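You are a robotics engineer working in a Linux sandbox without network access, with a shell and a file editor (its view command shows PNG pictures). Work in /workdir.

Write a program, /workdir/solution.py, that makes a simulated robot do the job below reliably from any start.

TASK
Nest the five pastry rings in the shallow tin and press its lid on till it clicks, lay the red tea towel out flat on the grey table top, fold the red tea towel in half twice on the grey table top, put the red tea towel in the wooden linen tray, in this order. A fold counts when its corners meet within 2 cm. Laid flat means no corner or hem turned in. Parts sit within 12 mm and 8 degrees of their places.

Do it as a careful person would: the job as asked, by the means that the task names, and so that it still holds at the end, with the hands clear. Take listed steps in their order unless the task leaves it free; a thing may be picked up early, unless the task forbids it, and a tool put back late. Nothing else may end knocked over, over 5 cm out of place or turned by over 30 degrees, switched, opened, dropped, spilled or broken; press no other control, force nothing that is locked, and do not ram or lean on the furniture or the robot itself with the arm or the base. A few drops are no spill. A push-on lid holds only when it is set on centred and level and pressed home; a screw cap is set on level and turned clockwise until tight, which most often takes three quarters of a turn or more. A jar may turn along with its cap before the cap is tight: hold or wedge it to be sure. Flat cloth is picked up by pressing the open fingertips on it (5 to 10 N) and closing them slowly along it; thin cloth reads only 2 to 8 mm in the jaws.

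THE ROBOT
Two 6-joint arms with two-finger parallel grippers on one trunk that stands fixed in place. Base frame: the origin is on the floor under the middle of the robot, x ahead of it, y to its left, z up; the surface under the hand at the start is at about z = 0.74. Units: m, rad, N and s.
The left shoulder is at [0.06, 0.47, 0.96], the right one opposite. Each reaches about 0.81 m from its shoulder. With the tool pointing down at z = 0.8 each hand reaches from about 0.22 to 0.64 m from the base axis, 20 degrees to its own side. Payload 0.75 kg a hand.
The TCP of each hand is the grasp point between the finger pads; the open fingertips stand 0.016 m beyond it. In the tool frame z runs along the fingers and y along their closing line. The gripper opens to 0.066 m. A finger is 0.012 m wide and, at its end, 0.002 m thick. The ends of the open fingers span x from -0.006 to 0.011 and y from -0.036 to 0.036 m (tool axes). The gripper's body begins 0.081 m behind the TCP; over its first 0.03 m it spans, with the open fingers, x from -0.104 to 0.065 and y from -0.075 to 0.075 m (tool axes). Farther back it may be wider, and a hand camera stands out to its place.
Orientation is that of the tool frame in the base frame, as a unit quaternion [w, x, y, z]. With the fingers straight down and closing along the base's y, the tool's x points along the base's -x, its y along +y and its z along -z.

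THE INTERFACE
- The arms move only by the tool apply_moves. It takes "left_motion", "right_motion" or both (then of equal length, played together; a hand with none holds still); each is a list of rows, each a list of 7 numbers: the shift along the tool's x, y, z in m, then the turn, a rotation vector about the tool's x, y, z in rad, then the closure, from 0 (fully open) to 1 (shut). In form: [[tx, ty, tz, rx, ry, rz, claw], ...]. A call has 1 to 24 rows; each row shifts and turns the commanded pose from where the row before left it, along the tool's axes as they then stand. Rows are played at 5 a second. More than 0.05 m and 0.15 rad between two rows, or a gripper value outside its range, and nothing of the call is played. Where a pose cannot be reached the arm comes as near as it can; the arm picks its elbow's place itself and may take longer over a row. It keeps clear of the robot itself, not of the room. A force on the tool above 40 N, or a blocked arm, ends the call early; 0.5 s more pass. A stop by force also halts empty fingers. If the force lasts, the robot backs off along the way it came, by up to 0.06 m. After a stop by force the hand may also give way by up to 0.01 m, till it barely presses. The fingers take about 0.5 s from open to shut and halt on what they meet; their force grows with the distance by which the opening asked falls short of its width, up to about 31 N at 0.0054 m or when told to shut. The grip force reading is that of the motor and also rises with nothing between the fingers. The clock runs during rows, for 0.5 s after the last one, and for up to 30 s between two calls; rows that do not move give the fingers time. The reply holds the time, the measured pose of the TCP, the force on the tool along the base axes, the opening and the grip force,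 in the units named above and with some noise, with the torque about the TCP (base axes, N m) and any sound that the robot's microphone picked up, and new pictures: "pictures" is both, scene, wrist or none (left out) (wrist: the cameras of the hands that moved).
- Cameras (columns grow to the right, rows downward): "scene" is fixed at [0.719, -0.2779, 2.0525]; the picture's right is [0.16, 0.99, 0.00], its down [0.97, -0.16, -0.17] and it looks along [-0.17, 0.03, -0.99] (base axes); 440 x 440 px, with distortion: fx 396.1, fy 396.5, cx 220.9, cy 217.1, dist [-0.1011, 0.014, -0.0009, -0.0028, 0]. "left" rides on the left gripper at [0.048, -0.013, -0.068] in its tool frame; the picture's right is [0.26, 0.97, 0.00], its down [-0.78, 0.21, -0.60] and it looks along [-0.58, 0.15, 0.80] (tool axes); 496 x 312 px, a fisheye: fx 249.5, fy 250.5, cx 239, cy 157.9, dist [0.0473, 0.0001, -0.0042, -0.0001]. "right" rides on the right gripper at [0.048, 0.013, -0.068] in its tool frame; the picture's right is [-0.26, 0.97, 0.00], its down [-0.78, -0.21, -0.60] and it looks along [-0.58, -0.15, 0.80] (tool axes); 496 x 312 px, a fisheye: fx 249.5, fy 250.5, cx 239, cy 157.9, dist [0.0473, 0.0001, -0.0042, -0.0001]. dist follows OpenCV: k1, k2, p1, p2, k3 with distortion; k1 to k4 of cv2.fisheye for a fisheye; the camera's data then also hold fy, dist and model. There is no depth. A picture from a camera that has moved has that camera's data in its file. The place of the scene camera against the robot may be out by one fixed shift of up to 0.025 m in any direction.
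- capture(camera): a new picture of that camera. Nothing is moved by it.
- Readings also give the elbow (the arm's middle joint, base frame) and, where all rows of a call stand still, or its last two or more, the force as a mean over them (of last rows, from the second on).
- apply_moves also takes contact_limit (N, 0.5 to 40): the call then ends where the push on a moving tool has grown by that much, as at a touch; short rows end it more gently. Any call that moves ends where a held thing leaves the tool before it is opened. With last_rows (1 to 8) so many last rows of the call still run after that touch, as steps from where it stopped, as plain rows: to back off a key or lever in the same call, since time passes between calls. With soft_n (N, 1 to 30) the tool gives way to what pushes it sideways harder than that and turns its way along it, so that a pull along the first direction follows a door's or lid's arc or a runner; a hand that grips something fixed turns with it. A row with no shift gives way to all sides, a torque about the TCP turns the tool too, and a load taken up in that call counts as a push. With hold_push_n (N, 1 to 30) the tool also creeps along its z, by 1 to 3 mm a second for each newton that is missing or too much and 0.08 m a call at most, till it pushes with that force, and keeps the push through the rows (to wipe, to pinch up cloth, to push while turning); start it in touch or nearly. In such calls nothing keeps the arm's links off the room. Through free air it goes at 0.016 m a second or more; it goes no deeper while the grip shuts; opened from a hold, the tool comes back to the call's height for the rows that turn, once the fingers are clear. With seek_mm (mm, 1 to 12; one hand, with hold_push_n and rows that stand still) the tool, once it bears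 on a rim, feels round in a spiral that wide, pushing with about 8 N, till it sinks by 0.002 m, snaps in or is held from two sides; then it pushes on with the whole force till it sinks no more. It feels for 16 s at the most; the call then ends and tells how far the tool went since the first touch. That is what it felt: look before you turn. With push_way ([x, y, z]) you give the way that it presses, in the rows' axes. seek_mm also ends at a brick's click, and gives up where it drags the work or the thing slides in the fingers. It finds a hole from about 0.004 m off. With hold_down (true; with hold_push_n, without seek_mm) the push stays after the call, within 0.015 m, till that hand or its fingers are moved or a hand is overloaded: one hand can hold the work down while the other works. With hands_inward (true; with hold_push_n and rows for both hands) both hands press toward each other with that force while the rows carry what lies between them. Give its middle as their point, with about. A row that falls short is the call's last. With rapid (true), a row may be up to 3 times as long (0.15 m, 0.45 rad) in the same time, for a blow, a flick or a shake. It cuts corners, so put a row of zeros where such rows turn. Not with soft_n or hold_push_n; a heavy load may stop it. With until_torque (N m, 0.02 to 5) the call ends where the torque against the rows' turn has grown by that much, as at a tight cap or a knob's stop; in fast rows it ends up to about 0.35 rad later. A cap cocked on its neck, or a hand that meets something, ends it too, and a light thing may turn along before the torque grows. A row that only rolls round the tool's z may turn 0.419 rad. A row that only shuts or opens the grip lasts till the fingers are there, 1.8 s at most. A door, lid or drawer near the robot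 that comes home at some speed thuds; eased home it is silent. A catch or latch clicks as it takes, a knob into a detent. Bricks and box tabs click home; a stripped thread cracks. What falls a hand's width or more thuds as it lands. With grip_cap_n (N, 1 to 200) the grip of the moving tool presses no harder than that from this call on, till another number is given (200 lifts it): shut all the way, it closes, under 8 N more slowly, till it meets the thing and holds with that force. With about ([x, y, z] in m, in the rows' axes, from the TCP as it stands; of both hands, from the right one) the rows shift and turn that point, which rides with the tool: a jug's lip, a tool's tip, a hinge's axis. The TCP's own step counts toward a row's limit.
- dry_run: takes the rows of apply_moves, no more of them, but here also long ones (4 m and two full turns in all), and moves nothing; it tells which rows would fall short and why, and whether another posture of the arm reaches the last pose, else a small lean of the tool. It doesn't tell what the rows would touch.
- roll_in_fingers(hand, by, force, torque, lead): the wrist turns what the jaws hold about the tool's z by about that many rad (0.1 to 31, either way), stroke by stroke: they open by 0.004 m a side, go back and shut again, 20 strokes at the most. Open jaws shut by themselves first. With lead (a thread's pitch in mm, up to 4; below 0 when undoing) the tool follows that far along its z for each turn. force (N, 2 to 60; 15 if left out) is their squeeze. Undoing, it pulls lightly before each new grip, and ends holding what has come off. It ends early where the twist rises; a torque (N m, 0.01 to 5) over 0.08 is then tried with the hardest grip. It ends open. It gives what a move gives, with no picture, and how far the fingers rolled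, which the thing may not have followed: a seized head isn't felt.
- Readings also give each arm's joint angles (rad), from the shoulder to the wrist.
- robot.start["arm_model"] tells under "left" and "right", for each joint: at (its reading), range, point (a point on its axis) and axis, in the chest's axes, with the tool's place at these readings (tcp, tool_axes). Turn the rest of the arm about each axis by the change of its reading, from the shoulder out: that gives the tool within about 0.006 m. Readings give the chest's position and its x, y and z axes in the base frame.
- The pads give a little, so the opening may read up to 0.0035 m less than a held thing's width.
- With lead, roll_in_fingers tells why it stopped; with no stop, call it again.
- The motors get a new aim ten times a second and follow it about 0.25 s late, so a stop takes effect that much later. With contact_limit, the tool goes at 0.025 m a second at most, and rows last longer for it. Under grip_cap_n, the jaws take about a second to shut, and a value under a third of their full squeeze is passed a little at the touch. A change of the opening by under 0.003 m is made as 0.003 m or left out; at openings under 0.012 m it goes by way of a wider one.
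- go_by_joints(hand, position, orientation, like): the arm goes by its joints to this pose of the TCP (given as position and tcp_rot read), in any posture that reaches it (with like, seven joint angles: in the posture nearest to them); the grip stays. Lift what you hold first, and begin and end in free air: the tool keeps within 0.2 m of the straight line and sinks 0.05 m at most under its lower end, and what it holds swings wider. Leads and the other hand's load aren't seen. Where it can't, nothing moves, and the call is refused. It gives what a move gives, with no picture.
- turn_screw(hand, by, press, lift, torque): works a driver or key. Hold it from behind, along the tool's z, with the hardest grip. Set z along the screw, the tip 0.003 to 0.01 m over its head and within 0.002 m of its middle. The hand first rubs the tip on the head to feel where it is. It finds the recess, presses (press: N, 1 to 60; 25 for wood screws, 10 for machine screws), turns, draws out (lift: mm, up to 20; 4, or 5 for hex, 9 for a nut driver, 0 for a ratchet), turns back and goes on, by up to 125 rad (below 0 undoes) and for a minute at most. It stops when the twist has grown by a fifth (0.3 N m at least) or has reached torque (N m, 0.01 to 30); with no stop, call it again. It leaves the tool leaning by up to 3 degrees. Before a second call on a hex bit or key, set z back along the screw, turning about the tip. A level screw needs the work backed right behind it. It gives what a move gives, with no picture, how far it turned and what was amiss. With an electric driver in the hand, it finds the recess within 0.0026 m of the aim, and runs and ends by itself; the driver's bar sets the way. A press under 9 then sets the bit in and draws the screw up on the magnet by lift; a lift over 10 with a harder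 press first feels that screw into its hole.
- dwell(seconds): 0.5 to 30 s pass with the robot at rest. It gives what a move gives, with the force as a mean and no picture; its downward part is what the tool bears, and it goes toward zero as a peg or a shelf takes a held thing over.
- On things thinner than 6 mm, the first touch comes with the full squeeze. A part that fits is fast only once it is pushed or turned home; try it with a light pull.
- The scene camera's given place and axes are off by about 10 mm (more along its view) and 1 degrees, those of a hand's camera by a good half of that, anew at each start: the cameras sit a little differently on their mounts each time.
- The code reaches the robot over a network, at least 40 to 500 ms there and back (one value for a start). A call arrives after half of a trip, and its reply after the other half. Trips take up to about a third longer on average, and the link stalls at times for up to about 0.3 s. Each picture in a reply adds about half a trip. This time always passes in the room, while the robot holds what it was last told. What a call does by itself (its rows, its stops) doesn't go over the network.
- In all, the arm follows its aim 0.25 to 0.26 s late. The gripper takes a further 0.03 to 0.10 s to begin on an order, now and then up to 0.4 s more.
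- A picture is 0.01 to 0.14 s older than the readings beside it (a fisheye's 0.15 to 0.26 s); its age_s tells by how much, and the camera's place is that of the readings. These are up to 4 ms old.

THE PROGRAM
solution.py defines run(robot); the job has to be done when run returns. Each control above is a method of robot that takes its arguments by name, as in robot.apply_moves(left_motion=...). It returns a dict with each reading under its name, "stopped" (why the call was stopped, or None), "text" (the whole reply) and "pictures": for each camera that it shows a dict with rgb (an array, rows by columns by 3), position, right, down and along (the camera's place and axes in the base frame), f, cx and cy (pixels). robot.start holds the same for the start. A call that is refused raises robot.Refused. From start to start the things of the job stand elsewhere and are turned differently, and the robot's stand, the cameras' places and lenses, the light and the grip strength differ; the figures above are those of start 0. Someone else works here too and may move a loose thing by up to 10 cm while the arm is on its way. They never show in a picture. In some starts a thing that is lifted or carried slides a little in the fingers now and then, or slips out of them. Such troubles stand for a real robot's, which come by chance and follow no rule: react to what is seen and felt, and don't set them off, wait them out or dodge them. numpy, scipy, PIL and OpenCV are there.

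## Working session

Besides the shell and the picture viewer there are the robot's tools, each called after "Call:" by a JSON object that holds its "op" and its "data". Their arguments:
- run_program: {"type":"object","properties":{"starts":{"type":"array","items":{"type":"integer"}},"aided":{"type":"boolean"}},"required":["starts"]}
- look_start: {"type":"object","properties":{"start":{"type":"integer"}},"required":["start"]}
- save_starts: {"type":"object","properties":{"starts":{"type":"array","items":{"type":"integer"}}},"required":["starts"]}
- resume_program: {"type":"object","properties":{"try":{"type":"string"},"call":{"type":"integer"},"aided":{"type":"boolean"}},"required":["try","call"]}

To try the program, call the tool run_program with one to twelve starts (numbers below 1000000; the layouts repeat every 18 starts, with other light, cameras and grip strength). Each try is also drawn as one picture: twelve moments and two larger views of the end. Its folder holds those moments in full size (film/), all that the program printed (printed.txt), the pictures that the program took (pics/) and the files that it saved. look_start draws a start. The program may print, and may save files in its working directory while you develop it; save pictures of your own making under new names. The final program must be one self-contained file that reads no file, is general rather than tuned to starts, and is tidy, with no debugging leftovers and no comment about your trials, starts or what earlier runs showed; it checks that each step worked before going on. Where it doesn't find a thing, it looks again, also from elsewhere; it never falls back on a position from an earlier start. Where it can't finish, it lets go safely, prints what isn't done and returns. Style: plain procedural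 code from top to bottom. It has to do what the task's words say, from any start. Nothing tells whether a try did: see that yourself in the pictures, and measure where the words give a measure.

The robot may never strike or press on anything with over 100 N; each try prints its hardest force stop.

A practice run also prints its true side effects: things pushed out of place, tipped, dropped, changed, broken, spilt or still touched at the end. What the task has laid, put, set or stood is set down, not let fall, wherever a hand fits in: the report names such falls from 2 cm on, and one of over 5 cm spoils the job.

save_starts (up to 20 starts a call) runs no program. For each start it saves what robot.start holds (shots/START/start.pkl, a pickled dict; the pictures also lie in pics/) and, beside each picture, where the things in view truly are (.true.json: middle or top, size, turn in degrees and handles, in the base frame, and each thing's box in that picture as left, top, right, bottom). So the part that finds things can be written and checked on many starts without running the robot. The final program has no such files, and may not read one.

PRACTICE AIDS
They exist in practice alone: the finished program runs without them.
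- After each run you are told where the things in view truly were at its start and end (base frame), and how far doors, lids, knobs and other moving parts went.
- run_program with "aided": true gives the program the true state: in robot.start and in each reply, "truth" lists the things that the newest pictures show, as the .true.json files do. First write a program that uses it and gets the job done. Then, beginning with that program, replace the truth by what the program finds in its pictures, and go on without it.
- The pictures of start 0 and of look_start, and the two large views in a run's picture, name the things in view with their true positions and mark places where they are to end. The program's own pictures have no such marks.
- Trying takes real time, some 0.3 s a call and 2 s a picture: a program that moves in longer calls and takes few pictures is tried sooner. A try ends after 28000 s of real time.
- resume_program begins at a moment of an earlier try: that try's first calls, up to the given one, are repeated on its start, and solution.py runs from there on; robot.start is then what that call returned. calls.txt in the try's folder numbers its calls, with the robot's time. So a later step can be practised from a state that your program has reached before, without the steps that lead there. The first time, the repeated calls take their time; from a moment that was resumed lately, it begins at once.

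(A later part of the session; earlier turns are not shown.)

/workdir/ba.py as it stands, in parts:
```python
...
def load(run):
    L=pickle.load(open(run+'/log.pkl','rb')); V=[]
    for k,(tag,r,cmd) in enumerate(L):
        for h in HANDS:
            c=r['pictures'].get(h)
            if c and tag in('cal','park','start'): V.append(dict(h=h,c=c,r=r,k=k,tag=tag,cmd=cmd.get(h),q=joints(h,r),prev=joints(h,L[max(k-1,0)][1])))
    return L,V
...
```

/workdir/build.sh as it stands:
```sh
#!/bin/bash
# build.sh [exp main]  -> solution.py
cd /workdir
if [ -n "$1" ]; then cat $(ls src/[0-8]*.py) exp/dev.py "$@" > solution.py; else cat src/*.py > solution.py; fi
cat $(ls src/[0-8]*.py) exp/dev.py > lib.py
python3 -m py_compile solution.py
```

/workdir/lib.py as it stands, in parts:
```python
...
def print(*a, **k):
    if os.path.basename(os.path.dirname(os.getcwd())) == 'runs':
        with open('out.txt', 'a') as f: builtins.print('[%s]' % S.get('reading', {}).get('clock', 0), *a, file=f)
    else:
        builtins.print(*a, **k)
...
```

```bash
cd /workdir && cat exp/cloth[1-7].py exp/view.py
```

```text
PAD = np.array([0.0035, 0, TIP])
def resync(h):
    p, R = S['command'][h]
    x, y, z, w = Rotation.from_matrix(R).as_quat()
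    call('go_by_joints', hand=h, position=p.tolist(), orientation=[w, x, y, z])
    S['adrift'].discard(h)
def look(h, reply={}):
    v = place_view(raw_view(h, reply))
    S.setdefault('pics', []).append(v)
    return v
def disc(radius):
    return cv2.getStructuringElement(cv2.MORPH_ELLIPSE, (2 * radius + 1,) * 2)
def chart(view, low, high, z, step=0.001):
    x, y = np.meshgrid(np.arange(low[0], high[0], step), np.arange(low[1], high[1], step), indexing='ij')
    P = np.stack([x, y, 0 * x + z], -1)
    uv = project(view, P)
    h = view['hand']
    seen = sample(1 - cv2.dilate(S['fingers'][h], disc(3)).astype(np.float32), uv) > 0.99
    t = sample(tint(view['rgb']) - S['grey'][h], uv)
    green = sample(view['rgb'][:, :, 1], uv)
    redness = cv2.GaussianBlur(t[..., 0] + 0.6 * t[..., 1], (0, 0), 0.0008 / step)
    red = cv2.morphologyEx(((redness > 0.33) & seen & (t[..., 1] > -0.45)).astype(np.uint8), cv2.MORPH_OPEN, disc(1))
    near = cv2.dilate(red, disc(int(0.022 / step))) > 0
    grey = near & seen & (np.abs(redness) < 0.04)
    bright = 1.08 * np.median(green[grey]) if grey.any() else 0
    pale = near & seen & (redness > 0.05) & (t[..., 1] > -0.17) & (green > bright)
    cloth = cv2.morphologyEx(((red > 0) | pale).astype(np.uint8), cv2.MORPH_CLOSE, disc(int(0.004 / step)))
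    cloth = cv2.morphologyEx(ndimage.binary_fill_holes(cloth).astype(np.uint8), cv2.MORPH_OPEN, disc(int(0.002 / step)))
    return dict(low=np.array(low[:2]), step=step, z=z, cloth=cloth, seen=seen, red=red, rgb=sample(view['rgb'], uv))
def at(ch, field, points):
    return sample(field, ((points[..., :2] - ch['low']) / ch['step'])[..., ::-1])
def find_corner(ch, guess, inward, radius=0.05, span=50):
    field = cv2.GaussianBlur(np.where(ch['seen'], ch['cloth'], 0.5).astype(np.float32), (0, 0), 0.0015 / ch['step'])
    s = np.arange(0.004, 0.05, 0.003)[:, None]
    def score(c, a, b):
        total = 0
        for angle, side in ((a, 90), (b, -90)):
            line = c[..., None, :] + s * level(angle)[:2]; n = level(angle + side)[:2]
            total = total + (at(ch, field, line + 0.003 * n) + at(ch, field, line + 0.012 * n) - at(ch, field, line - 0.003 * n) - at(ch, field, line - 0.012 * n)).mean(-1) / 4
        return total
    g = np.arange(-radius, radius, 0.003)
    places = np.stack(np.meshgrid(g, g), -1).reshape(-1, 2) + guess[:2]
    angles = inward + np.arange(-span, span + 1, 8)
    table = np.array([score(places, a - 45, a + 45) for a in angles])
    i, j = np.unravel_index(table.argmax(), table.shape)
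    from scipy.optimize import minimize
    x0 = np.r_[places[j] * 1000, angles[i] - 45, angles[i] + 45]
    fit = minimize(lambda x: -score(x[:2] / 1000, x[2], x[3]) + 2e-4 * (x[3] - x[2] - 90) ** 2, x0, method='Nelder-Mead', options=dict(initial_simplex=np.r_[[x0], x0 + 3 * np.eye(4)], xatol=0.1, fatol=1e-3))
    return np.r_[fit.x[:2] / 1000, ch['z']], fit.x[2], fit.x[3], -fit.fun
def draw_chart(ch, corners=()):
    im = ch['rgb'][:, :, ::-1].copy()
    im[(ch['cloth'] - cv2.erode(ch['cloth'], disc(1))) > 0] = (0, 255, 0)
    for c, a, b, sc in corners:
        for an in (a, b):
            cv2.line(im, *[tuple((((q[:2] - ch['low']) / ch['step'])[::-1]).round().astype(int).tolist()) for q in (c, c + 0.05 * level(an))], (255, 255, 0), 1)
    im = np.ascontiguousarray(im[::-1, ::-1])
    if corners: cv2.putText(im, ' '.join('%.2f' % c[3] for c in corners), (3, 14), 0, 0.5, (0, 255, 255), 1)
    S.setdefault('charts', []).append(im)
    return im
def press_down(h, p, R, force):
    give = 0.0002 + 0.003 * norm((p - shoulder(h))[:2]) ** 2
    aim = p + 0.002 * UP
    for _ in range(8):
        move(h, aim, R, speed=0.07)
        missing = force + 3.5 - S['reading'][h + '_contact_force'][2]
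        if missing < 1.5: break
        aim = aim - UP * min(missing * give, 0.008)
    return aim
def work_jaws(h, claws, **kw):
    p, R = S['command'][h]
    return play({h: [(p + 0.001 * ((len(claws) - 1 - k) % 2) * UP, R) for k in range(len(claws))]}, {h: claws}, **kw)
def shut_on_cloth(h, width):
    work_jaws(h, [claw_for(w) for w in np.linspace(width, 0.012, 9)[1:]] + [1, 1, 1])
    for _ in range(3):
        print('shut', gap(h), S['reading'][h + '_grip_force'])
        if S['reading'][h + '_grip_force'] > 14 and gap(h) < 0.008: break
        work_jaws(h, [claw_for(max(0.0035, gap(h) + 0.0005))] * 2)
        work_jaws(h, [1, 1])
def pinch(h, p, R, width=0.044, force=5):
    tcp = p - R @ PAD
    settle(h, tcp + 0.02 * UP, R, claw=claw_for(width), within=0.002, tries=2)
    press_down(h, tcp, R, force)
    show(h, tcp, 'press'); look(h)
    S['table'] = (tool(h)[0] + tool(h)[1] @ PAD)[2] - 0.002
    shut_on_cloth(h, width)
    r = move(h, at_height(tcp, tool(h)[0][2] + 0.02), R, speed=0.08, pictures='wrist'); look(h, r)
    show(h, tcp, 'lifted')
    return gap(h) > 0.001
def see_corner(h, guess, yaw, inward, lean=0):
    R = hand_axes(yaw, lean)
    r = move(h, at_height(guess, S['table'] + 0.1) + 0.02 * level(inward) - 0.1 * np.tan(np.radians(lean)) * level(yaw), R, claw=0, rest=1, pictures='wrist')
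    ch = chart(look(h, r), guess - 0.11, guess + 0.11, S['table'] + 0.002)
    corner = find_corner(ch, guess, inward)
    draw_chart(ch, [corner]); print('corner', corner)
    return corner
def pinch_corner(h, guess, yaw, inward, lean=0, along_edge=0.012, inset=0.004, width=0.054):
    for attempt in range(3):
        guess, a, b, score = see_corner(h, guess, yaw, inward, lean)
        if (inward - yaw + 180) % 360 - 180 < 0: a, b = b, a
        if pinch(h, guess + along_edge * level(a) + (inset + width / 2) * level(b), hand_axes(a, lean), width, 8):
            return True
        if h in S['adrift']: resync(h)
    raise Trouble('no pinch')
def reaching_axes(h, tips, yaw):
    best = (-9, None)
    outward = level(heading(tips - shoulder(h)))
    for tilt in np.radians(np.arange(0, 112, 2)):
        z = np.sin(tilt) * outward - np.cos(tilt) * UP
        y = unit(np.cross(level(yaw), z))
        R = np.array([np.cross(y, z), y, z]).T
        room = slack(h, tips - R @ PAD, R)
        if room > best[0]: best = (room, R)
        if room > 0.1: break
    return best[1]
def carry(way, speed=0.2, **kw):
    # way: list of (middle, half spacing, heading of 'ahead')
    tips = {h: tool(h)[0] + tool(h)[1] @ PAD for h in HANDS}
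    across = tips['left'] - tips['right']
    marks = np.array([[*(tips['left'] + tips['right']) / 2, norm(across) / 2, heading(rot_z(-np.pi / 2) @ across)]] + [[*m, half, ahead] for m, half, ahead in way])
    dense = np.concatenate([np.linspace(a, b, int(max(norm(b[:3] - a[:3]) / 0.04, abs(b[4] - a[4]) / 15)) + 2)[1:] for a, b in zip(marks, marks[1:])])
    poses = {h: [] for h in HANDS}
    for *middle, half, ahead in dense:
        for h in HANDS:
            p = np.array(middle) + half * level(ahead + 90 * SIDE[h])
            R = reaching_axes(h, p, ahead - 90 * SIDE[h])
            poses[h].append((p - R @ PAD, R))
    print('least slack', [round(min(slack(h, *p) for p in poses[h]), 2) for h in HANDS])
    r = travel(poses, speed=speed, **kw)
    print('carried', [(tool(h)[0] - poses[h][-1][0]).round(3) for h in HANDS], [gap(h) for h in HANDS])
    return r
def slide(h, start, end, yaw, force=5):
    R = reaching_axes(h, start, yaw)
    move(h, start - R @ PAD + 0.03 * UP, R, claw=1)
    aim = press_down(h, start - R @ PAD, R, force)
    show(h, start - R @ PAD, 'slide from')
    goal = aim + (end - start) * [1, 1, 0]
    move(h, goal, R, speed=0.08)
    show(h, goal, 'slide to')
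    move(h, goal + 0.04 * UP, R)
def topdown(views, z=0.742, px=0.001):
    x, y = np.meshgrid(np.arange(0.76, 0.14, -px), np.arange(0.14, -0.38, -px), indexing='ij')
    P = np.stack([x, y, 0 * x + z], -1)
    best = np.zeros(x.shape); out = np.zeros(x.shape + (3,), np.uint8)
    for v in views:
        uv = project(v, P)
        free = sample(1 - cv2.dilate(S['fingers'][v['hand']], np.ones((9, 9), np.uint8)), uv)
        d = P - v['place']; w = free * (-d[..., 2]) / norm(d) ** 3
        m = w > best; out[m] = sample(v['rgb'], uv)[m]; best = np.maximum(best, w)
    return out
def overview(name):
    vs = []
    for h in list(S['adrift']): resync(h)
    move('left', [0.3, 0.25, 1.05], hand_axes(-30, 0), claw=0)
    for Rr in ((0.27, -0.14, 1.08, 0, -25), (0.48, -0.14, 1.04, 0, -10)):
        r = move('right', Rr[:3], hand_axes(*Rr[3:]), claw=0, rest=1, pictures='wrist')
        vs.append(place_view(raw_view('right', r)))
    S.setdefault('tops', []).append(np.ascontiguousarray(topdown(vs, S['table'] + 0.002)[:, :, ::-1]))
    S[name] = vs
def let_go(back=0.0):
    jaws({h: 0.05 for h in HANDS}, rows=1)
    travel({h: [(tool(h)[0] + 0.08 * UP, tool(h)[1])] for h in HANDS}, speed=0.12)
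def fresh():
    S['pics'] = []; S['charts'] = []; S['tops'] = []
def sweep(marks, half, ahead=0, **kw):
    paths = {h: [] for h in HANDS}
    for m in marks:
        for h in HANDS:
            p = np.array(m) + half * level(ahead + 90 * SIDE[h])
            R = reaching_axes(h, p, ahead - 90 * SIDE[h])
            q = joints_for(h, p - R @ PAD, R)
            paths[h].append(forward(h, q + friction_lead(h, q, np.zeros(6))))
    r = play(paths, rapid=True, **kw)
def unpinch(h, shift, width=0.066, force=4):
    P, R = tool(h)
    press_down(h, at_height(P, S['table'] - (R @ PAD)[2]), R, force)
    p, R = S['command'][h]
    steps = np.linspace(0, 1, 9)[1:]
    play({h: [(p + t * shift + 0.001 * (k % 2) * UP, R) for k, t in enumerate(steps)] + [(p + shift, R)]}, {h: [claw_for(0.004 + t * (width - 0.004)) for t in steps] + [claw_for(width)]})
    show(h, None, 'unpinched')
    move(h, tool(h)[0] + 0.05 * UP, tool(h)[1])
def level_axes(h, tips, yaw):
    best = (-9, None)
    for tilt in range(0, 50, 2):
        R = hand_axes(yaw, tilt)
        room = min(slack(h, tips - R @ PAD - dz * UP, R) for dz in (0, 0.012))
        if room > best[0]: best = (room, R)
        if room > 0.05: break
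    print('level axes', h, tips, yaw, tilt, best[0])
    return best[1]
def reaching_axes(h, tips, yaw):
    best = (-9, None)
    outward = level(heading(tips - shoulder(h)))
    for tilt in np.radians(np.arange(0, 112, 2)):
        z = np.sin(tilt) * outward - np.cos(tilt) * UP
        z = unit(z + max(0, np.sin(np.radians(S.get('lean', 0))) - z @ level(yaw)) * level(yaw))
        y = unit(np.cross(level(yaw), z))
        R = np.array([np.cross(y, z), y, z]).T
        room = slack(h, tips - R @ PAD, R)
        if room > best[0]: best = (room, R)
        if room > 0.1: break
    return best[1]
def level_axes(h, tips, yaw):
    best = (-9, None)
    for tilt in range(S.get('lean', 0), 50, 2):
        R = hand_axes(yaw, tilt)
        room = min(slack(h, tips - R @ PAD - dz * UP, R) for dz in (0, 0.012))
        if room > best[0]: best = (room, R)
        if room > 0.05: break
    print('level axes', h, tips, yaw, tilt, best[0])
    return best[1]
def spread(c):
    return max(norm(a - b) for a in c for b in c).round(3)
def settle_all(poses, within=0.001, tries=3, **options):
    for _ in range(tries):
        reply = travel({h: [pose] for h, pose in poses.items()}, **{'speed': 0.1, **options})
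        for h in poses:
            q, way = S['last aim'][h]
            miss = np.clip(q - read_joints(h), -0.012, 0.012) * (np.abs(way) > 0.9)
            S['lead'][h] += np.array([np.where(way < 0, 0.7, 0.3), np.where(way > 0, 0.7, 0.3)]) * miss
            S['lead'][h] = np.clip(S['lead'][h], -0.025, 0.025)
        if all(norm(tool(h)[0] - poses[h][0]) < within for h in poses): break
    return reply
def press_all(poses, force):
    aims = {h: p + 0.002 * UP for h, (p, R) in poses.items()}
    for _ in range(8):
        travel({h: [(aims[h], poses[h][1])] for h in aims}, speed=0.07)
        for h in list(aims):
            missing = force + 3.5 - S['reading'][h + '_contact_force'][2]
            give = 0.0002 + 0.003 * norm((aims[h] - shoulder(h))[:2]) ** 2
            if missing < 1.5 or h in S['adrift']: del aims[h]
            else: aims[h] = aims[h] - UP * min(missing * give, 0.008)
        if not aims: break
def work_all(hands, claws, shifts=None, **kw):
    n = len(claws)
    return play({h: [(S['command'][h][0] + 0.001 * ((n - 1 - k) % 2) * UP + (shifts[h] * (k + 1) / n if shifts else 0), S['command'][h][1]) for k in range(n)] for h in hands}, {h: claws for h in hands}, **kw)
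def pinch_all(grips, width=0.054, force=8):
    poses = {h: (p - R @ PAD, R) for h, (p, R) in grips.items()}
    travel({h: [(p + 0.08 * UP, R)] for h, (p, R) in poses.items()}, claws={h: claw_for(width) for h in poses})
    settle_all({h: (p + 0.02 * UP, R) for h, (p, R) in poses.items()}, within=0.0015, tries=2)
    press_all(poses, force)
    for h in poses: show(h, poses[h][0], 'press'); look(h)
    work_all(list(poses), [claw_for(w) for w in np.linspace(width, 0.012, 9)[1:]] + [1, 1, 1])
    for h in poses: show(h, poses[h][0], 'shut')
    for _ in range(3):
        weak = [h for h in poses if S['reading'][h + '_grip_force'] < 14 or gap(h) > 0.008]
        if not weak: break
        work_all(weak, [claw_for(max(0.0035, max(gap(h) for h in weak) + 0.0005))] * 2)
        work_all(weak, [1, 1])
    r = travel({h: [(at_height(p, tool(h)[0][2] + 0.02), R)] for h, (p, R) in poses.items()}, speed=0.08, pictures='wrist')
    for h in poses: show(h, poses[h][0], 'lifted'); look(h, r)
def unpinch_all(shift, width=0.066, force=4):
    press_all({h: (at_height(tool(h)[0], S['table'] - (tool(h)[1] @ PAD)[2]), tool(h)[1]) for h in HANDS}, force)
    work_all(HANDS, [claw_for(w) for w in np.linspace(0.004, width, 9)[1:]] + [claw_for(width)], {h: shift for h in HANDS})
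    travel({h: [(tool(h)[0] + 0.05 * UP, tool(h)[1])] for h in HANDS}, speed=0.12)
def grip_between(a, b, inset, h):
    yaw = heading(b - a) - 90 * SIDE[h]
    p = at_height((a + b) / 2 + inset * level(yaw), S['table'] + 0.001)
    return p, level_axes(h, p, yaw)
def held_half():
    return norm(np.subtract(*[tool(h)[0] + tool(h)[1] @ PAD for h in HANDS])[:2]) / 2
def holding(h, tips, ahead):
    return reaching_axes(h, tips, ahead + S['facing'][h])
def two_hand_poses(marks):
    poses = {h: [] for h in HANDS}
    for *middle, half, ahead in marks:
        for h in HANDS:
            p = np.array(middle) + half * level(ahead + 90 * SIDE[h])
            R = reaching_axes(h, p, ahead + S['facing'][h])
            poses[h].append((p - R @ PAD, R))
    print('least slack', [round(min(slack(h, *p) for p in poses[h]), 2) for h in HANDS])
    return poses
def carry(way, speed=0.2, **kw):
    tips = {h: tool(h)[0] + tool(h)[1] @ PAD for h in HANDS}
    across = tips['left'] - tips['right']
    marks = np.array([[*(tips['left'] + tips['right']) / 2, norm(across) / 2, heading(rot_z(-np.pi / 2) @ across)]] + [[*m, half, ahead] for m, half, ahead in way])
    dense = np.concatenate([np.linspace(a, b, int(max(norm(b[:3] - a[:3]) / 0.04, abs(b[4] - a[4]) / 15)) + 2)[1:] for a, b in zip(marks, marks[1:])])
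    poses = two_hand_poses(dense)
    r = travel(poses, speed=speed, **kw)
    print('carried', [(tool(h)[0] - poses[h][-1][0]).round(3) for h in HANDS], [gap(h) for h in HANDS])
    return r
def sweep(marks, half, ahead=0, **kw):
    paths = {}
    for h, poses in two_hand_poses([[*m, half, ahead] for m in marks]).items():
        q = [read_joints(h)] + [joints_for(h, *pose) for pose in poses]
        paths[h] = [forward(h, b + friction_lead(h, b, (b - a) / 0.01)) for a, b in zip(q, q[1:])]
    r = play(paths, rapid=True, **kw)
def grip_between(a, b, inset, h):
    along = heading(b - a)
    p = at_height((a + b) / 2 + inset * level(along - 90 * SIDE[h]), S['table'] + 0.001)
    return p, level_axes(h, p, along + S['facing'][h])
def redness(view):
    t = tint(view['rgb']) - S['grey'][view['hand']]
    return t[..., 0] + 0.6 * t[..., 1], 1 - cv2.dilate(S['fingers'][view['hand']], disc(3)).astype(np.float32)
def profile(view, origin, along, inward, span, depth, z):
    s = np.arange(span[0], span[1], 0.0005); d = np.arange(depth[0], depth[1], 0.001)
    P = at_height(origin, z) + s[None, :, None] * along + d[:, None, None] * inward
    uv = project(view, P)
    red, _ = redness(view)
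    free = sample(cv2.erode((view['rgb'][:, :, 0] > 55).astype(np.float32), disc(2)), uv) > 0.99
    return s, sample(red, uv), free
def phase(view, origin, along, inward, span, depth, z, period=0.04):
    s, r, w = profile(view, origin, along, inward, span, depth, z)
    # fit r = row constant + amplitude * square wave
    best = []
    w = w.astype(float); n = np.maximum(w.sum(1, keepdims=True), 1)
    r = (r - (r * w).sum(1, keepdims=True) / n) * w
    shifts = np.arange(0, period, 0.00025)
    for m in shifts:
        t = np.tanh(6 * np.sin(2 * np.pi * (s + m) / period))[None] * w
        t = (t - t.sum(1, keepdims=True) / n) * w
        best.append((r * t).sum() / np.sqrt((t * t).sum() * (r * r).sum() + 1e-9))
    return shifts[np.argmax(best)], max(best)
def pairs(tag):
    t = truth().get('red tea towel')
    if t is None: print(tag, 'not seen'); return
    c = np.array(t['own_corners'])
    print(tag, 'A-D', ((c[0] - c[3]) * 1000).round(), 'B-C', ((c[1] - c[2]) * 1000).round(), 'C', c[2], 'D', c[3], 'top', t['top_z'], 'open', t['lies_open'], 'mid', t['centre'][:2], 'gaps', [gap(h) for h in HANDS])
    return c
def tips(h):
    return tool(h)[0] + tool(h)[1] @ PAD
def variant():
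    n = int(open('/workdir/variant').read()); open('/workdir/variant', 'w').write(str(n + 1)); print('variant', n)
    return n
def snap(low=(0.22, -0.34), high=(0.6, 0.1)):
    move('left', [0.3, 0.2, 0.98], hand_axes(-60), claw=0)
    v = look('right', move('right', [0.34, -0.13, 0.99], hand_axes(0, -20), claw=0, rest=2, pictures='wrist'))
    x, y = np.meshgrid(np.arange(high[0], low[0], -0.001), np.arange(high[1], low[1], -0.001), indexing='ij')
    S['tops'].append(np.ascontiguousarray(sample(v['rgb'], project(v, np.stack([x, y, 0 * x + S['table'] + 0.002], -1)))[:, :, ::-1]))
def go_tips(ways, **kw):
    return travel({h: [(p - R @ PAD, R) for p, R in way] for h, way in ways.items()}, **kw)
def unpinch_both(outward, width=0.066, force=3):
    press_all({h: (at_height(tool(h)[0], S["table"] - (tool(h)[1] @ PAD)[2] + 0.003), tool(h)[1]) for h in HANDS}, force)
    for h in HANDS: show(h, None, 'pressed'); look(h)
    work_all(HANDS, [claw_for(w) for w in np.linspace(0.004, width, 9)[1:]] + [claw_for(width)], {h: outward * width / 2 for h in HANDS})
def corner_axes(h, p, inward, side):
    # closing along heading inward; the hand leans along the ridge as far as reach needs
    best = (-9, None)
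    for tilt in (0, 5, -5, 10, -10, 15, -15, 20, -20, 25, -25, 30, -30, 35, -35):
        R = rot(np.radians(0.7) * np.cross(level(inward), UP)) @ hand_axes(inward + side, tilt)
        room = min(slack(h, p - R @ PAD - dz * UP, R) for dz in (0, 0.012))
        if room > best[0]: best = (room, R, tilt)
        if room > 0.05: break
    print('corner axes', h, p, round(inward), best[2], round(best[0], 2))
    return best[1]
def look_at_corner(h, guess, inward, side, z):
    p = at_height(guess, S['table'] + 0.1) + 0.02 * level(inward)
    R = reaching_axes(h, p, inward + side)
    r = move(h, p, R, claw=0, rest=1, pictures='wrist')
    ch = chart(look(h, r), guess - 0.11, guess + 0.11, z)
    corner = find_corner(ch, guess, inward)
    draw_chart(ch, [corner]); print('corner', corner)
    return corner
def finger_heights(h, inward):
    P, R = tool(h)
    across = R[:, 1] * np.sign(R[:, 1] @ inward) * (gap(h) / 2 + 0.001)
    return (P + R @ PAD - across)[2], (P + R @ PAD + across)[2]     # outer, inner
def press_all(poses, force):
    aims = {h: p + 0.002 * UP for h, (p, R) in poses.items()}; todo = list(aims)
    for _ in range(8):
        travel({h: [(aims[h], poses[h][1])] for h in todo}, speed=0.07)
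        for h in list(todo):
            missing = force + 3.5 - S['reading'][h + '_contact_force'][2]
            give = 0.0002 + 0.003 * norm((aims[h] - shoulder(h))[:2]) ** 2
            if missing < 1.5 or h in S['adrift']: todo.remove(h)
            else: aims[h] = aims[h] - UP * min(missing * give, 0.008)
        if not todo: break
    return aims
def rock(inward, angles):
    # turn the commanded poses about the fingertips; a positive angle lowers the outer finger
    paths = {}
    for h, a in angles.items():
        p, R = S['command'][h]
        Q = rot(a * np.cross(inward[h], UP)) @ R
        paths[h] = [(p + R @ PAD - Q @ PAD, Q)]
    play(paths)
def gather(grips, width=0.044, force=8, favour=0.0001, follow=1.0):
    # grips: hand -> (place of the middle between the fingertips, axes, inward direction)
    poses = {h: (p - R @ PAD, R) for h, (p, R, d) in grips.items()}
    inward = {h: g[2] for h, g in grips.items()}
    travel({h: [(p + 0.06 * UP, R)] for h, (p, R) in poses.items()}, claws={h: claw_for(width) for h in poses})
    settle_all({h: (p + 0.02 * UP, R) for h, (p, R) in poses.items()}, within=0.0015, tries=2)
    press_all(poses, force)
    first = {h: np.subtract(*finger_heights(h, inward[h])) for h in grips}
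    rock(inward, {h: 0.06 for h in grips}); outer = {h: finger_heights(h, inward[h]) for h in grips}
    rock(inward, {h: -0.12 for h in grips}); inner = {h: finger_heights(h, inward[h]) for h in grips}
    want = {h: outer[h][0] - inner[h][1] - favour for h in grips}
    for k in range(4):
        miss = {h: (np.subtract(*finger_heights(h, inward[h])) - want[h]) / (gap(h) + 0.002) for h in grips}
        miss = {h: m for h, m in miss.items() if abs(m) > 0.004}
        if not miss: break
        rock(inward, miss)
    for h in grips:
        print('rock', h, 'first %.2f want %.2f got %.2f' % (1000 * first[h], 1000 * want[h], 1000 * np.subtract(*finger_heights(h, inward[h]))), np.round(outer[h], 4), np.round(inner[h], 4), k, 'off', ((tips(h) - grips[h][0]) * 1000).round(1), S['reading'][h + '_contact_force'], S['reading'][h + '_ft_torque'])
        look(h)
    start = {h: tips(h) + inward[h] * gap(h) / 2 for h in grips}
    steps = list(np.linspace(width, 0.012, 9)[1:]) + [0.006, 0.003, 0.003]
    base = dict(S['command'])
    play({h: [(base[h][0] + 0.001 * (k % 2) * UP + follow * inward[h] * (width - w) / 2, base[h][1]) for k, w in enumerate(steps)] for h in grips}, {h: [claw_for(w) for w in steps[:8]] + [1, 1, 1] for h in grips})
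    for h in grips: print('shut', h, gap(h), S['reading'][h + '_grip_force'], 'inner finger moved', ((tips(h) + inward[h] * gap(h) / 2 - start[h]) @ inward[h] * 1000).round(1))
    for _ in range(3):
        weak = [h for h in poses if S['reading'][h + '_grip_force'] < 14 or gap(h) > 0.008]
        if not weak: break
        work_all(weak, [claw_for(max(0.0035, max(gap(h) for h in weak) + 0.0005))] * 2)
        work_all(weak, [1, 1])
    here = {h: tips(h) for h in grips}
    go_tips({h: [(here[h] + 0.04 * UP, grips[h][1])] for h in grips}, speed=0.08, rest=1)
    return here
def free_pixels(h):
    return 1 - cv2.dilate(S['fingers'][h], disc(6)).astype(np.float32)
def best_view(h, points, heights=(0.25, 0.3, 0.35), yaws=range(-90, 91, 30)):
    lens = next(v for v in S['views'] if v['hand'] == h)
    middle, best = points.mean(0), (-9, None)
    free = free_pixels(h); free[:6] = free[-6:] = free[:, :6] = free[:, -6:] = 0
    for yaw in yaws:
        for tilt in (-35, -20, -5, 10):
            R = hand_axes(yaw, tilt)
            for height in heights:
                for dx in (-0.15, -0.075, 0, 0.075):
                    for dy in (-0.12, -0.06, 0, 0.06, 0.12):
                        p = at_height(middle + [dx, dy, 0], S['table'] + height)
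                        if p[0] < 0.24 or slack(h, p, R) < 0.1: continue
                        place, axes = true_camera(h, joints_for(h, p, R), S['errors'][h])
                        seen = sample(free, project(dict(lens, place=place, axes=axes), points)) > 0.99
                        d = points - place
                        score = np.mean(seen * (1 + 0.1 * np.log(-d[:, 2] / norm(d) ** 3)))
                        if score > best[0]: best = (score, (p, R), seen.mean(), yaw, tilt)
    print('view', h, best[0], best[1][0], best[2:])
    return best[1]
def patch(low, high, n=7):
    x, y = np.meshgrid(np.linspace(low[0], high[0], n), np.linspace(low[1], high[1], n))
    return np.c_[x.ravel(), y.ravel(), np.full(n * n, S['table'])]
```

```bash
cd /workdir && cat exp/e16.py exp/e28.py exp/e32.py; cat pics.py viz.py; cat runs/053_start7/out.txt
```

```text
def run(robot):
    restore(robot, '/workdir/runs/017_start7/held.pkl'); fresh()
    y = -0.12; z = S['table']; half = 0.16
    carry([((0.40, y, z + 0.51), half, 0)], rest=8)
    sweep([(x, y, z + u) for x, u in [(0.48, .51), (0.56, .51), (0.64, .51), (0.645, .51), (0.64, .48), (0.62, .41), (0.58, .34), (0.53, .28)]], half)
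    towel_truth('swung')
    carry([((0.36, y, z + 0.12), half, 0), ((0.272, y, z + 0.04), half, 0), ((0.292, y, z + 0.008), half, 0)], speed=0.12)
    towel_truth('laid')
    for h in HANDS: unpinch(h, np.array([-0.02, 0, 0]))
    towel_truth('end')
    overview('top')
    c = towel_truth('flat'); save('flat')
    for h, a, b in (('right', 1, 2), ('left', 0, 3)):
        yaw = heading(c[b] - c[a]) - 90 * SIDE[h]
        p = at_height((c[a] + c[b]) / 2 + 0.014 * level(yaw), z)
        R = level_axes(h, p, yaw)
        move(h, p - R @ PAD + 0.08 * UP, R)
        print(pinch(h, p, R, 0.054, 8))
    c = towel_truth('pinched'); save('mid')
    carry([((0.45, y, z + 0.15), half, 0), ((0.43, y, z + 0.3), half, 0)], rest=4)
    c = towel_truth('hang'); save('mid_hang')
    carry([((0.43, -0.0, z + 0.3), half, 90)], rest=4)
    c = towel_truth('turned')
    carry([((0.44, -0.01, z + 0.23), half, 90), ((0.44, -0.06, z + 0.19), half, 90), ((0.44, -0.21, z + 0.02), half, 90)], rest=1, speed=0.12)
    c = towel_truth('laid')
    let_go()
    c = towel_truth('fold 1')
    overview('top')
    save(); savelog()
def run(robot):
    rejoin(robot, '029_start7'); fresh()
    z = S['table'] = 0.742; y = -0.12
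    S['facing'] = {'left': 45, 'right': -45}
    width, inset = 0.044, 0.007
    c = np.array(truth()['red tea towel']['own_corners'])
    grips = {}
    for h, k in (('left', 0), ('right', 1)):
        yaw = S['facing'][h]
        corner, a, b, score = see_corner(h, c[k] + [0.012, 0, 0], yaw, -yaw)
        if corner[0] < 0.245:
            p = corner + [0.025, -0.014 * SIDE[h], 0]
            slide(h, p, p + [0.265 - corner[0], 0, 0], 0)
            corner, a, b, score = see_corner(h, at_height([0.26, c[k, 1]], z), yaw, -yaw)
        d = (a + b) / 2
        p = corner + (inset + width / 2) * level(d)
        R = rot(np.radians(0.7) * np.cross(level(d), UP)) @ hand_axes(d + 90 * SIDE[h])
        print(h, corner, d, p, 'outer lower by', (R[:, 1] * np.sign(R[:, 1] @ level(d)))[2] * width)
        grips[h] = (p, R)
    pinch_all(grips, width)
    c = pairs('pinched'); print(c[0] - tips('left'), c[1] - tips('right'))
    half = held_half(); print(half)
    if min(gap(h) for h in HANDS) < 0.001: save(); savelog(); return
    half = 0.148
    carry([((0.36, y, z + 0.2), half, 0), ((0.36, y, z + 0.5), half, 0), ((0.27, y, z + 0.5), half, 0), ((0.26, y, z + 0.49), half, 0)], rest=10)
    c = pairs('hang'); print(c[0] - tips('left'), c[1] - tips('right')); look('left'); look('right')
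    sweep([(0.26 + d, y, z + u + 0.01) for d, u in ((0.02, .476), (0.05, .46), (0.08, .435), (.12, .398), (.16, .356), (.2, .315), (.24, .275), (.27, .245), (.285, .235), (.29, .23))], half, 0)
    c = pairs('half laid')
    x = (c[2, 0] + c[3, 0]) / 2; y = (c[2, 1] + c[3, 1]) / 2 + 0.002
    carry([((x + 0.2, y, z + 0.21), half, 0), ((x + 0.13, y, z + 0.15), half, 0), ((x + 0.08, y, z + 0.09), half, 0)], speed=0.15, rest=1)
    c = pairs('near'); look('left'); look('right'); save('near')
    off = {'left': np.array([0.001, 0.002, 0]), 'right': np.array([0.006, 0.003, -0.002])}
    goal = {h: at_height(c[k], 0.749 + 0.018) + off[h] + [0.025, -0.027 * SIDE[h], 0] for h, k in (('left', 3), ('right', 2))}
    R = {h: hand_axes(S['facing'][h]) for h in HANDS}
    go_tips({h: [(goal[h] + [0.008, 0, 0.025], R[h]), (goal[h], R[h])] for h in HANDS}, speed=0.08, rest=1)
    c = pairs('over'); look('left'); look('right')
    jaws({h: 0.05 for h in HANDS}, rows=3)
    c = pairs('opened'); look('left'); look('right')
    travel({h: [(tool(h)[0] + 0.08 * UP, tool(h)[1])] for h in HANDS}, speed=0.12)
    c = pairs('fold 1'); look('left'); look('right'); snap()
    save(); savelog()
def run(robot):
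    rejoin(robot, '047_start7'); fresh(); n = variant()
    z = S['table'] = 0.742; y = -0.12
    width, inset = 0.048, (0.003, -0.004)[n]
    t = truth()['red tea towel']; c = np.array(t['own_corners'])
    travel({'left': [(np.array([0.48, 0.1, 0.9]), hand_axes(-45))], 'right': [(np.array([0.28, -0.05, 0.9]), hand_axes(-45))]})
    grips = {}
    for h, guess, inward, side in (('left', np.array([0.52, 0.05, z]), -135, 90), ('right', at_height(c[0], z), -45, -90)):
        corner, a, b, score = look_at_corner(h, guess, inward, side, z + (0.008 if h == 'left' else 0.003))
        d = (a + b) / 2
        p = at_height(corner, z + 0.003) + (inset + width / 2) * level(d)
        grips[h] = (p, corner_axes(h, p, d, side), level(d))
    S['facing'] = {'left': 45, 'right': -45}
    gather(grips, width, follow=1.25); look('left'); look('right')
    c = pairs('pinched'); print(c[0] - tips('right'), c[3] - tips('right'))
    half = held_half(); print(half)
    if min(gap(h) for h in HANDS) < 0.001: save(); savelog(); return
    half = 0.099
    m = (tips('left') + tips('right')) / 2
    carry([((m[0], -0.02, z + 0.15), half, -90), ((m[0], -0.05, z + 0.36), half, -80), ((0.33, y, z + 0.36), half, 0), ((0.27, y, z + 0.34), half, 0), ((0.27, y, z + 0.33), half, 0)], rest=10)
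    c = pairs('hang'); print(c); look('left'); look('right'); save('hang')
    sweep([(0.27 + d, y, z + u) for d, u in ((0.02, .326), (0.05, .31), (0.08, .285), (.12, .248), (.16, .206), (.19, .175), (.205, .165), (.21, .16))], half, 0)
    c = pairs('half laid'); print(c)
    x = c[1:3, 0].mean(); y = c[1:3, 1].mean() + 0.003 + 0.12
    carry([((x + 0.14, y, z + 0.14), half, 0), ((x + 0.08, y, z + 0.09), half, 0)], speed=0.15, rest=1)
    c = pairs('near'); look('left'); look('right'); save('near')
    guess = tips('left') + [-0.08, 0.025, -0.09]
    ch = chart(S['pics'][-2], guess - 0.11, guess + 0.11, z + 0.006); k = find_corner(ch, guess, -45); draw_chart(ch, [k]); print('left bottom corner', k)
    guess = tips('right') + [-0.08, -0.025, -0.09]
    ch = chart(S['pics'][-1], guess - 0.11, guess + 0.11, z + 0.003); k2 = find_corner(ch, guess, 45); draw_chart(ch, [k2]); print('right bottom corner', k2, c[1:3])
    goal = {'right': at_height(c[1:3].mean(0), 0.767) + [0.031, 0.029, 0]}
    goal['left'] = goal['right'] + [k[0][0] + 0.025 - goal['right'][0], 2 * half, 0.002]
    R = {h: hand_axes(S['facing'][h]) for h in HANDS}
    go_tips({h: [(goal[h] + [0.008, 0, 0.025], R[h]), (goal[h], R[h])] for h in HANDS}, speed=0.08, rest=1)
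    c = pairs('over'); print(c); look('left'); look('right')
    jaws({h: 0.05 for h in HANDS}, rows=3)
    travel({h: [(tool(h)[0] + 0.08 * UP, tool(h)[1])] for h in HANDS}, speed=0.12)
    c = pairs('fold 2'); print(c, spread(c)); look('left'); look('right'); snap()
    save(); savelog()
from viz import *
import sys,glob
n=sorted(glob.glob('runs/*'))[-1][:8]
rows=[]
for d in sorted(glob.glob(n+'*')) if len(sys.argv)<3 else sys.argv[2:]:
    loadS(d+'/state.pkl')
    for k in sys.argv[1]:
        if k=='p': ims=[text(cv2.resize(v['rgb'][0:240,90:410,::-1],None,fx=0.7,fy=0.7,interpolation=cv2.INTER_AREA),f"{k} {v['hand'][0]} gap {v['gap']*1000:.1f}") for k,v in enumerate(S['pics'])]
        if k=='P': ims=[text(big(v,1),f"{k} {v['hand'][0]} gap {v['gap']*1000:.1f}") for k,v in enumerate(S['pics'])]
        if k=='c': ims=S['charts']
        if k=='t': ims=[cv2.resize(i,None,fx=.75,fy=.75,interpolation=cv2.INTER_AREA) for i in S['tops']]
        rows+=ims
W=1800; x=y=hh=0; M=np.zeros((5000,W,3),np.uint8); mx=0
for i in rows:
    if x+i.shape[1]>W: x=0;y+=hh;hh=0
    M[y:y+i.shape[0],x:x+i.shape[1]]=i; x+=i.shape[1]; hh=max(hh,i.shape[0]); mx=max(mx,x)
cv2.imwrite('v/a.png',M[:y+hh,:mx])
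from lib import *
def big(view,sc=2):
    return cv2.resize(view['rgb'][:,:,::-1],None,fx=sc,fy=sc,interpolation=cv2.INTER_CUBIC)
def circ(c,r,axis=(0,0,1),n=64):
    a=np.linspace(0,2*np.pi,n); M=swing(UP,unit(axis)) if unit(axis)[2]>-0.99 else np.eye(3)
    return np.array(c)+np.stack([r*np.cos(a),r*np.sin(a),0*a],-1)@M.T
def line(im,uv,col,sc=2,closed=False):
    cv2.polylines(im,[np.round(((uv+0.5)*sc-0.5)*16).astype(np.int32)],closed,col,1,cv2.LINE_AA,4)
def dots(im,uv,col,sc=2,r=1):
    for p in np.reshape(uv,(-1,2)): cv2.circle(im,tuple(np.round((p+0.5)*sc-0.5).astype(int).tolist()),r,col,-1)
def grid(ims,cols,out='v/a.png'):
    H=max(i.shape[0] for i in ims); W=max(i.shape[1] for i in ims); M=np.zeros((((len(ims)+cols-1)//cols)*H,cols*W,3),np.uint8)
    for k,i in enumerate(ims): M[k//cols*H:k//cols*H+i.shape[0],k%cols*W:k%cols*W+i.shape[1]]=i if i.ndim==3 else i[:,:,None]
    cv2.imwrite(out,M)
def crop(im,uv,half,sc=2):
    c=(np.array(uv)*sc).astype(int); p=cv2.copyMakeBorder(im,half,half,half,half,0); c=np.clip(c,0,[im.shape[1],im.shape[0]])
    return p[c[1]:c[1]+2*half,c[0]:c[0]+2*half]
def text(im,t):
    cv2.putText(im,str(t),(3,14),0,0.5,(0,255,255),1); return im
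def loadS(path):
    S.clear(); S.update(pickle.load(open(path,'rb')))
[307.2] rejoined at 307.2 307.2
[307.2] variant 1
[313.0] corner (array([0.527 , 0.0516, 0.75  ]), np.float64(-181.69047074842996), np.float64(-89.99617409869816), np.float64(0.9197973446080823))
[313.0] corner axes left [0.5127 0.0377 0.745 ] -136 15 0.1
[316.5] a move fell short: out of reach
[316.5] corner (array([0.2775, 0.045 , 0.745 ]), np.float64(-95.64933462911742), np.float64(-8.979684095103462), np.float64(0.6454135785034524))
[316.5] corner axes right [0.2897 0.0292 0.745 ] -52 0 0.23
[318.1] a move fell short: out of reach
[319.2] a move fell short: out of reach
[320.3] a move fell short: out of reach
[321.4] a move fell short: out of reach
[325.9] rock left first 0.02 want 0.55 got 0.47 [0.8011 0.8041] [0.803  0.8004] 2 off [-5.8 -1.1 57.2] [14.3, -15.9, -2.7] [0.11, 0.05, 0.04]
[325.9] rock right first 0.43 want 11.27 got 11.17 [0.8298 0.8297] [0.8232 0.8185] 2 off [  2.8 -22.4  75.6] [6.6, 11.2, -2.6] [-0.19, 0.03, -0.05]
[330.1] shut left 0.0 19.4 inner finger moved -1.3
[330.1] shut right 0.0 19.2 inner finger moved 4.3
[331.9] a move fell short: out of reach
[331.9] pinched A-D [ -3. -11.  -1.] B-C [2. 4. 2.] C [ 0.278 -0.301  0.741] D [0.28  0.051 0.744] top 0.761 open 0.52 mid [0.397, -0.129] gaps [0.0, 0.0]
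[331.9] [-0.0344  0.0587 -0.0819] [-0.0314  0.0697 -0.0809]
[331.9] 0.0947764147929469
[331.9] saved state at call 201 clock 331.9
```

```bash
cd /workdir && python3 - <<'E'
import pickle
L=pickle.load(open('runs/053_start7/log.pkl','rb'))
for l in L:
    for k,v in l['r'].items():
        if 'reach' in k: print(l['r']['clock'],k,v, l['r']['left_position'], l['r']['right_position'])
E
cat exp/e29.py
```

```text
316.5 right hand out of reach, approached as far as the arm can row 11 (row 11: joint 6 at its end (1 is at the shoulder); short by 0.004 m and 0.07 rad) [0.5046, 0.0226, 0.8355] [0.2922, -0.0085, 0.8483]
318.1 right hand out of reach, approached as far as the arm can row 2 (row 2: joint 6 at its end (1 is at the shoulder); short by 0.006 m and 0.087 rad) [0.5023, 0.0227, 0.8192] [0.2917, -0.0057, 0.8483]
319.2 right hand out of reach, approached as far as the arm can row 1 (row 1: joint 6 at its end (1 is at the shoulder); short by 0.005 m and 0.035 rad) [0.5026, 0.0224, 0.8184] [0.2918, -0.0058, 0.8466]
320.3 right hand out of reach, approached as far as the arm can row 1 (row 1: joint 6 at its end (1 is at the shoulder); short by 0.005 m and 0.035 rad) [0.5033, 0.0218, 0.8176] [0.2911, -0.0065, 0.8442]
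321.4 right hand out of reach, approached as far as the arm can row 1 (row 1: joint 6 at its end (1 is at the shoulder); short by 0.004 m and 0.017 rad) [0.5044, 0.0225, 0.8165] [0.2919, -0.0054, 0.844]
331.9 right hand out of reach, approached as far as the arm can row 4 (row 4: joint 6 at its end (1 is at the shoulder); short by 0.005 m and 0.105 rad) [0.4933, 0.0091, 0.8588] [0.313, -0.034, 0.8363]
def run(robot):
    rejoin(robot, '047_start7'); fresh()
    z = S['table'] = 0.742; y = -0.12
    S['facing'] = {'left': 45, 'right': -45}
    width, inset = 0.044, 0.007
    t = truth()['red tea towel']; c = np.array(t['own_corners']); print(t)
    travel({'left': [(np.array([0.48, 0.1, 0.9]), hand_axes(-45))], 'right': [(np.array([0.28, -0.05, 0.9]), hand_axes(-45))]})
    grips = {}
    for h, guess, inward, side in (('left', np.array([0.52, 0.05, z]), -135, 90), ('right', at_height(c[0], z), -45, 90)):
        corner, a, b, score = look_at_corner(h, guess, inward, side, z + (0.008 if h == 'left' else 0.003))
        d = (a + b) / 2
        p = at_height(corner, z + 0.003) + (inset + width / 2) * level(d)
        grips[h] = (p, corner_axes(h, p, d, side))
    S['facing'] = {'left': 45, 'right': 135}
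    pinch_all(grips, width)
    c = pairs('pinched'); print(c[0] - tips('right'), c[3] - tips('right'))
    half = held_half(); print(half)
    if min(gap(h) for h in HANDS) < 0.001: save(); savelog(); return
    half = half - 0.005
    m = (tips('left') + tips('right')) / 2
    carry([((m[0], -0.02, z + 0.15), half, -90), ((m[0], -0.05, z + 0.36), half, -80), ((0.33, y, z + 0.36), half, 0), ((0.27, y, z + 0.34), half, 0), ((0.27, y, z + 0.33), half, 0)], rest=10)
    c = pairs('hang'); print(c); look('left'); look('right'); save('hang')
    sweep([(0.27 + d, y, z + u) for d, u in ((0.02, .326), (0.05, .31), (0.08, .285), (.12, .248), (.16, .206), (.19, .175), (.205, .165), (.21, .16))], half, 0)
    c = pairs('half laid'); print(c)
    x = c[1:3, 0].mean(); y = c[1:3, 1].mean() + 0.003 + 0.12
    carry([((x + 0.14, y, z + 0.14), half, 0), ((x + 0.08, y, z + 0.09), half, 0)], speed=0.15, rest=1)
    c = pairs('near'); look('left'); look('right'); save('near')
    guess = tips('left') + [-0.08, 0.025, -0.09]
    ch = chart(S['pics'][-2], guess - 0.11, guess + 0.11, z + 0.006); k = find_corner(ch, guess, -45); draw_chart(ch, [k]); print('left bottom corner', k)
    guess = tips('right') + [-0.08, -0.025, -0.09]
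    ch = chart(S['pics'][-1], guess - 0.11, guess + 0.11, z + 0.003); k2 = find_corner(ch, guess, 45); draw_chart(ch, [k2]); print('right bottom corner', k2, c[1:3])
    goal = {'left': at_height(k[0], 0.769) + [0.025, -0.026, 0], 'right': at_height(c[1:3].mean(0), 0.767) + [0.031, 0.029, 0]}
    R = {h: hand_axes(S['facing'][h]) for h in HANDS}
    go_tips({h: [(goal[h] + [0.008, 0, 0.025], R[h]), (goal[h], R[h])] for h in HANDS}, speed=0.08, rest=1)
    c = pairs('over'); print(c); look('left'); look('right')
    jaws({h: 0.05 for h in HANDS}, rows=3)
    travel({h: [(tool(h)[0] + 0.08 * UP, tool(h)[1])] for h in HANDS}, speed=0.12)
    c = pairs('fold 2'); print(c, spread(c)); look('left'); look('right'); snap()
    save(); savelog()
```

```bash
cd /workdir && python3 - <<'E'
import pickle
s=pickle.load(open('shots/7/start.pkl','rb'))
for h in ('left','right'):
    m=s['arm_model'][h]
    print(h, type(m))
    J=m['joints'] if 'joints' in m else m
    print(m if not 'joints' in m else [ (j['range'], j['at']) for j in J])
L=pickle.load(open('runs/053_start7/log.pkl','rb'))
for l in L:
    if any('reach' in k for k in l['r']): print(l['r']['right_joint angles'])
E
sed -i "s/('right', at_height(c\[0\], z), -45, -90)/('right', at_height(c[0], z), -45, 90)/; s/S\['facing'\] = {'left': 45, 'right': -45}/S['facing'] = {'left': 45, 'right': 135}/" exp/e32.py; echo 0 > variant; ./build.sh exp/cloth[1-7].py exp/view.py exp/e32.py; grep -n facing exp/e32.py
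```

```text
left <class 'dict'>
{'at': [0.76603, 0.36984, 0.0, 1.40167, -0.00017, 1.39207, 0.76236], 'range': [[-3.05433, 3.05433], [-1.81514, 1.22173], [0.0, 0.0], [0.03491, 3.10669], [-3.05433, 3.05433], [-1.8326, 2.19911], [-3.05433, 3.05433]], 'point': [[0.06, 0.47, -0.0481], [0.06, 0.47, 0.0], [0.06, 0.47, 0.0], [0.1782, 0.3563, 0.2582], [0.3194, 0.2204, 0.2183], [0.39, 0.1525, 0.1984], [0.3884, 0.1541, 0.0937]], 'axis': [[0.0, 0.0, -1.0], [0.6933, 0.7207, 0.0], [0.0, 0.0, 0.0], [0.6933, 0.7207, 0.0], [-0.7062, 0.6794, 0.1993], [0.6933, 0.7206, 0.0002], [0.0157, -0.0154, 0.9998]], 'slides': [False, False, False, False, False, False, False], 'tcp': [0.387, 0.1556, -0.0013], 'tool_axes': [[-0.9999, 0.0029, 0.015], [0.0031, 0.9999, 0.0153], [-0.0149, 0.0154, -0.9998]]}
right <class 'dict'>
{'at': [0.70494, 0.11886, 0.0, 1.55631, -0.00017, 1.48859, 0.70005], 'range': [[-3.05433, 3.05433], [-1.81514, 1.22173], [0.0, 0.0], [0.03491, 3.10669], [-3.05433, 3.05433], [-1.8326, 2.19911], [-3.05433, 3.05433]], 'point': [[0.06, -0.47, -0.048], [0.06, -0.47, 0.0], [0.06, -0.47, 0.0], [0.1322, -0.4086, 0.2908], [0.2837, -0.2797, 0.27], [0.3594, -0.2153, 0.2595], [0.3576, -0.2168, 0.1548]], 'axis': [[0.0, 0.0, 1.0], [-0.6479, 0.7617, 0.0], [0.0, 0.0, 0.0], [-0.6479, 0.7617, 0.0], [0.7575, 0.6444, -0.1042], [-0.648, 0.7617, -0.0001], [-0.0169, -0.0145, -0.9998]], 'slides': [False, False, False, False, False, False, False], 'tcp': [0.3561, -0.2182, 0.0598], 'tool_axes': [[-0.9999, -0.004, 0.0162], [-0.0043, 0.9999, -0.0145], [-0.0161, -0.0145, -0.9998]]}
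[1.105, 0.731, 0.0, 1.166, -0.002, 1.306, 3.054]
[1.105, 0.733, 0.0, 1.162, 0.007, 1.299, 3.056]
[1.105, 0.735, 0.0, 1.162, 0.007, 1.297, 3.056]
[1.103, 0.742, 0.0, 1.162, 0.014, 1.299, 3.056]
[1.103, 0.742, 0.0, 1.161, 0.014, 1.293, 3.056]
[0.979, 0.667, 0.0, 1.335, 0.18, 1.154, 3.054]
13:    S['facing'] = {'left': 45, 'right': 135}
33:    R = {h: hand_axes(S['facing'][h]) for h in HANDS}
```

Call:
{"op": "resume_program", "data": {"try": "047_start7", "call": 159, "aided": true}}

```text
start 7: the program ran to its end; ended at 389 s after 48 calls; force stops 0; side effects: none; picture: runs/054_start7/film.png
truly, at the start (base frame, m): shallow tin middle [0.401, 0.094, 0.759], turned -3.0 degrees; purple pastry ring middle [0.465, 0.269, 0.767], turned 14.0 degrees; blue pastry ring middle [0.29, 0.167, 0.767], turned -96.0 degrees; green pastry ring middle [0.25, 0.262, 0.767], turned -18.0 degrees; yellow pastry ring middle [0.323, 0.269, 0.767], turned -131.0 degrees; red pastry ring middle [0.487, 0.156, 0.767], turned 73.0 degrees; deep tin lid middle [0.595, 0.187, 0.775], turned 37.0 degrees; red tea towel middle [0.437, -0.121, 0.757], its own corners [[0.315, -0.047, 0.77], [0.35, -0.241, 0.741], [0.578, -0.209, 0.755], [0.561, -0.054, 0.741]], 25% lying open; grey table top top [0.598, -0.123, 0.74], turned -90.0 degrees; linen tray top [0.422, -0.475, 0.746], turned -81.0 degrees; pastry board middle [0.378, 0.187, 0.746], turned -90.0 degrees; wooden coaster middle [0.614, 0.172, 0.744], turned -68.0 degrees; wooden linen tray middle [0.422, -0.475, 0.757], turned -81.0 degrees; blue washing tub middle [0.632, 0.391, 0.772], turned -90.0 degrees
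truly, at the end (base frame, m): shallow tin middle [0.401, 0.094, 0.759], turned -3.0 degrees; purple pastry ring middle [0.465, 0.269, 0.767], turned 14.0 degrees; blue pastry ring middle [0.29, 0.167, 0.767], turned -96.0 degrees; green pastry ring middle [0.25, 0.262, 0.767], turned -18.0 degrees; yellow pastry ring middle [0.323, 0.269, 0.767], turned -131.0 degrees; red pastry ring middle [0.487, 0.156, 0.767], turned 73.0 degrees; deep tin lid middle [0.595, 0.187, 0.775], turned 37.0 degrees; red tea towel middle [0.386, -0.125, 0.746], its own corners [[0.321, -0.254, 0.762], [0.325, -0.239, 0.741], [0.324, -0.255, 0.741], [0.319, -0.229, 0.747]], 26% lying open; grey table top top [0.598, -0.123, 0.74], turned -90.0 degrees; linen tray top [0.422, -0.475, 0.746], turned -81.0 degrees; pastry board middle [0.378, 0.187, 0.746], turned -90.0 degrees; wooden coaster middle [0.614, 0.172, 0.744], turned -68.0 degrees; wooden linen tray middle [0.422, -0.475, 0.757], turned -81.0 degrees; blue washing tub middle [0.632, 0.391, 0.772], turned -90.0 degrees
```

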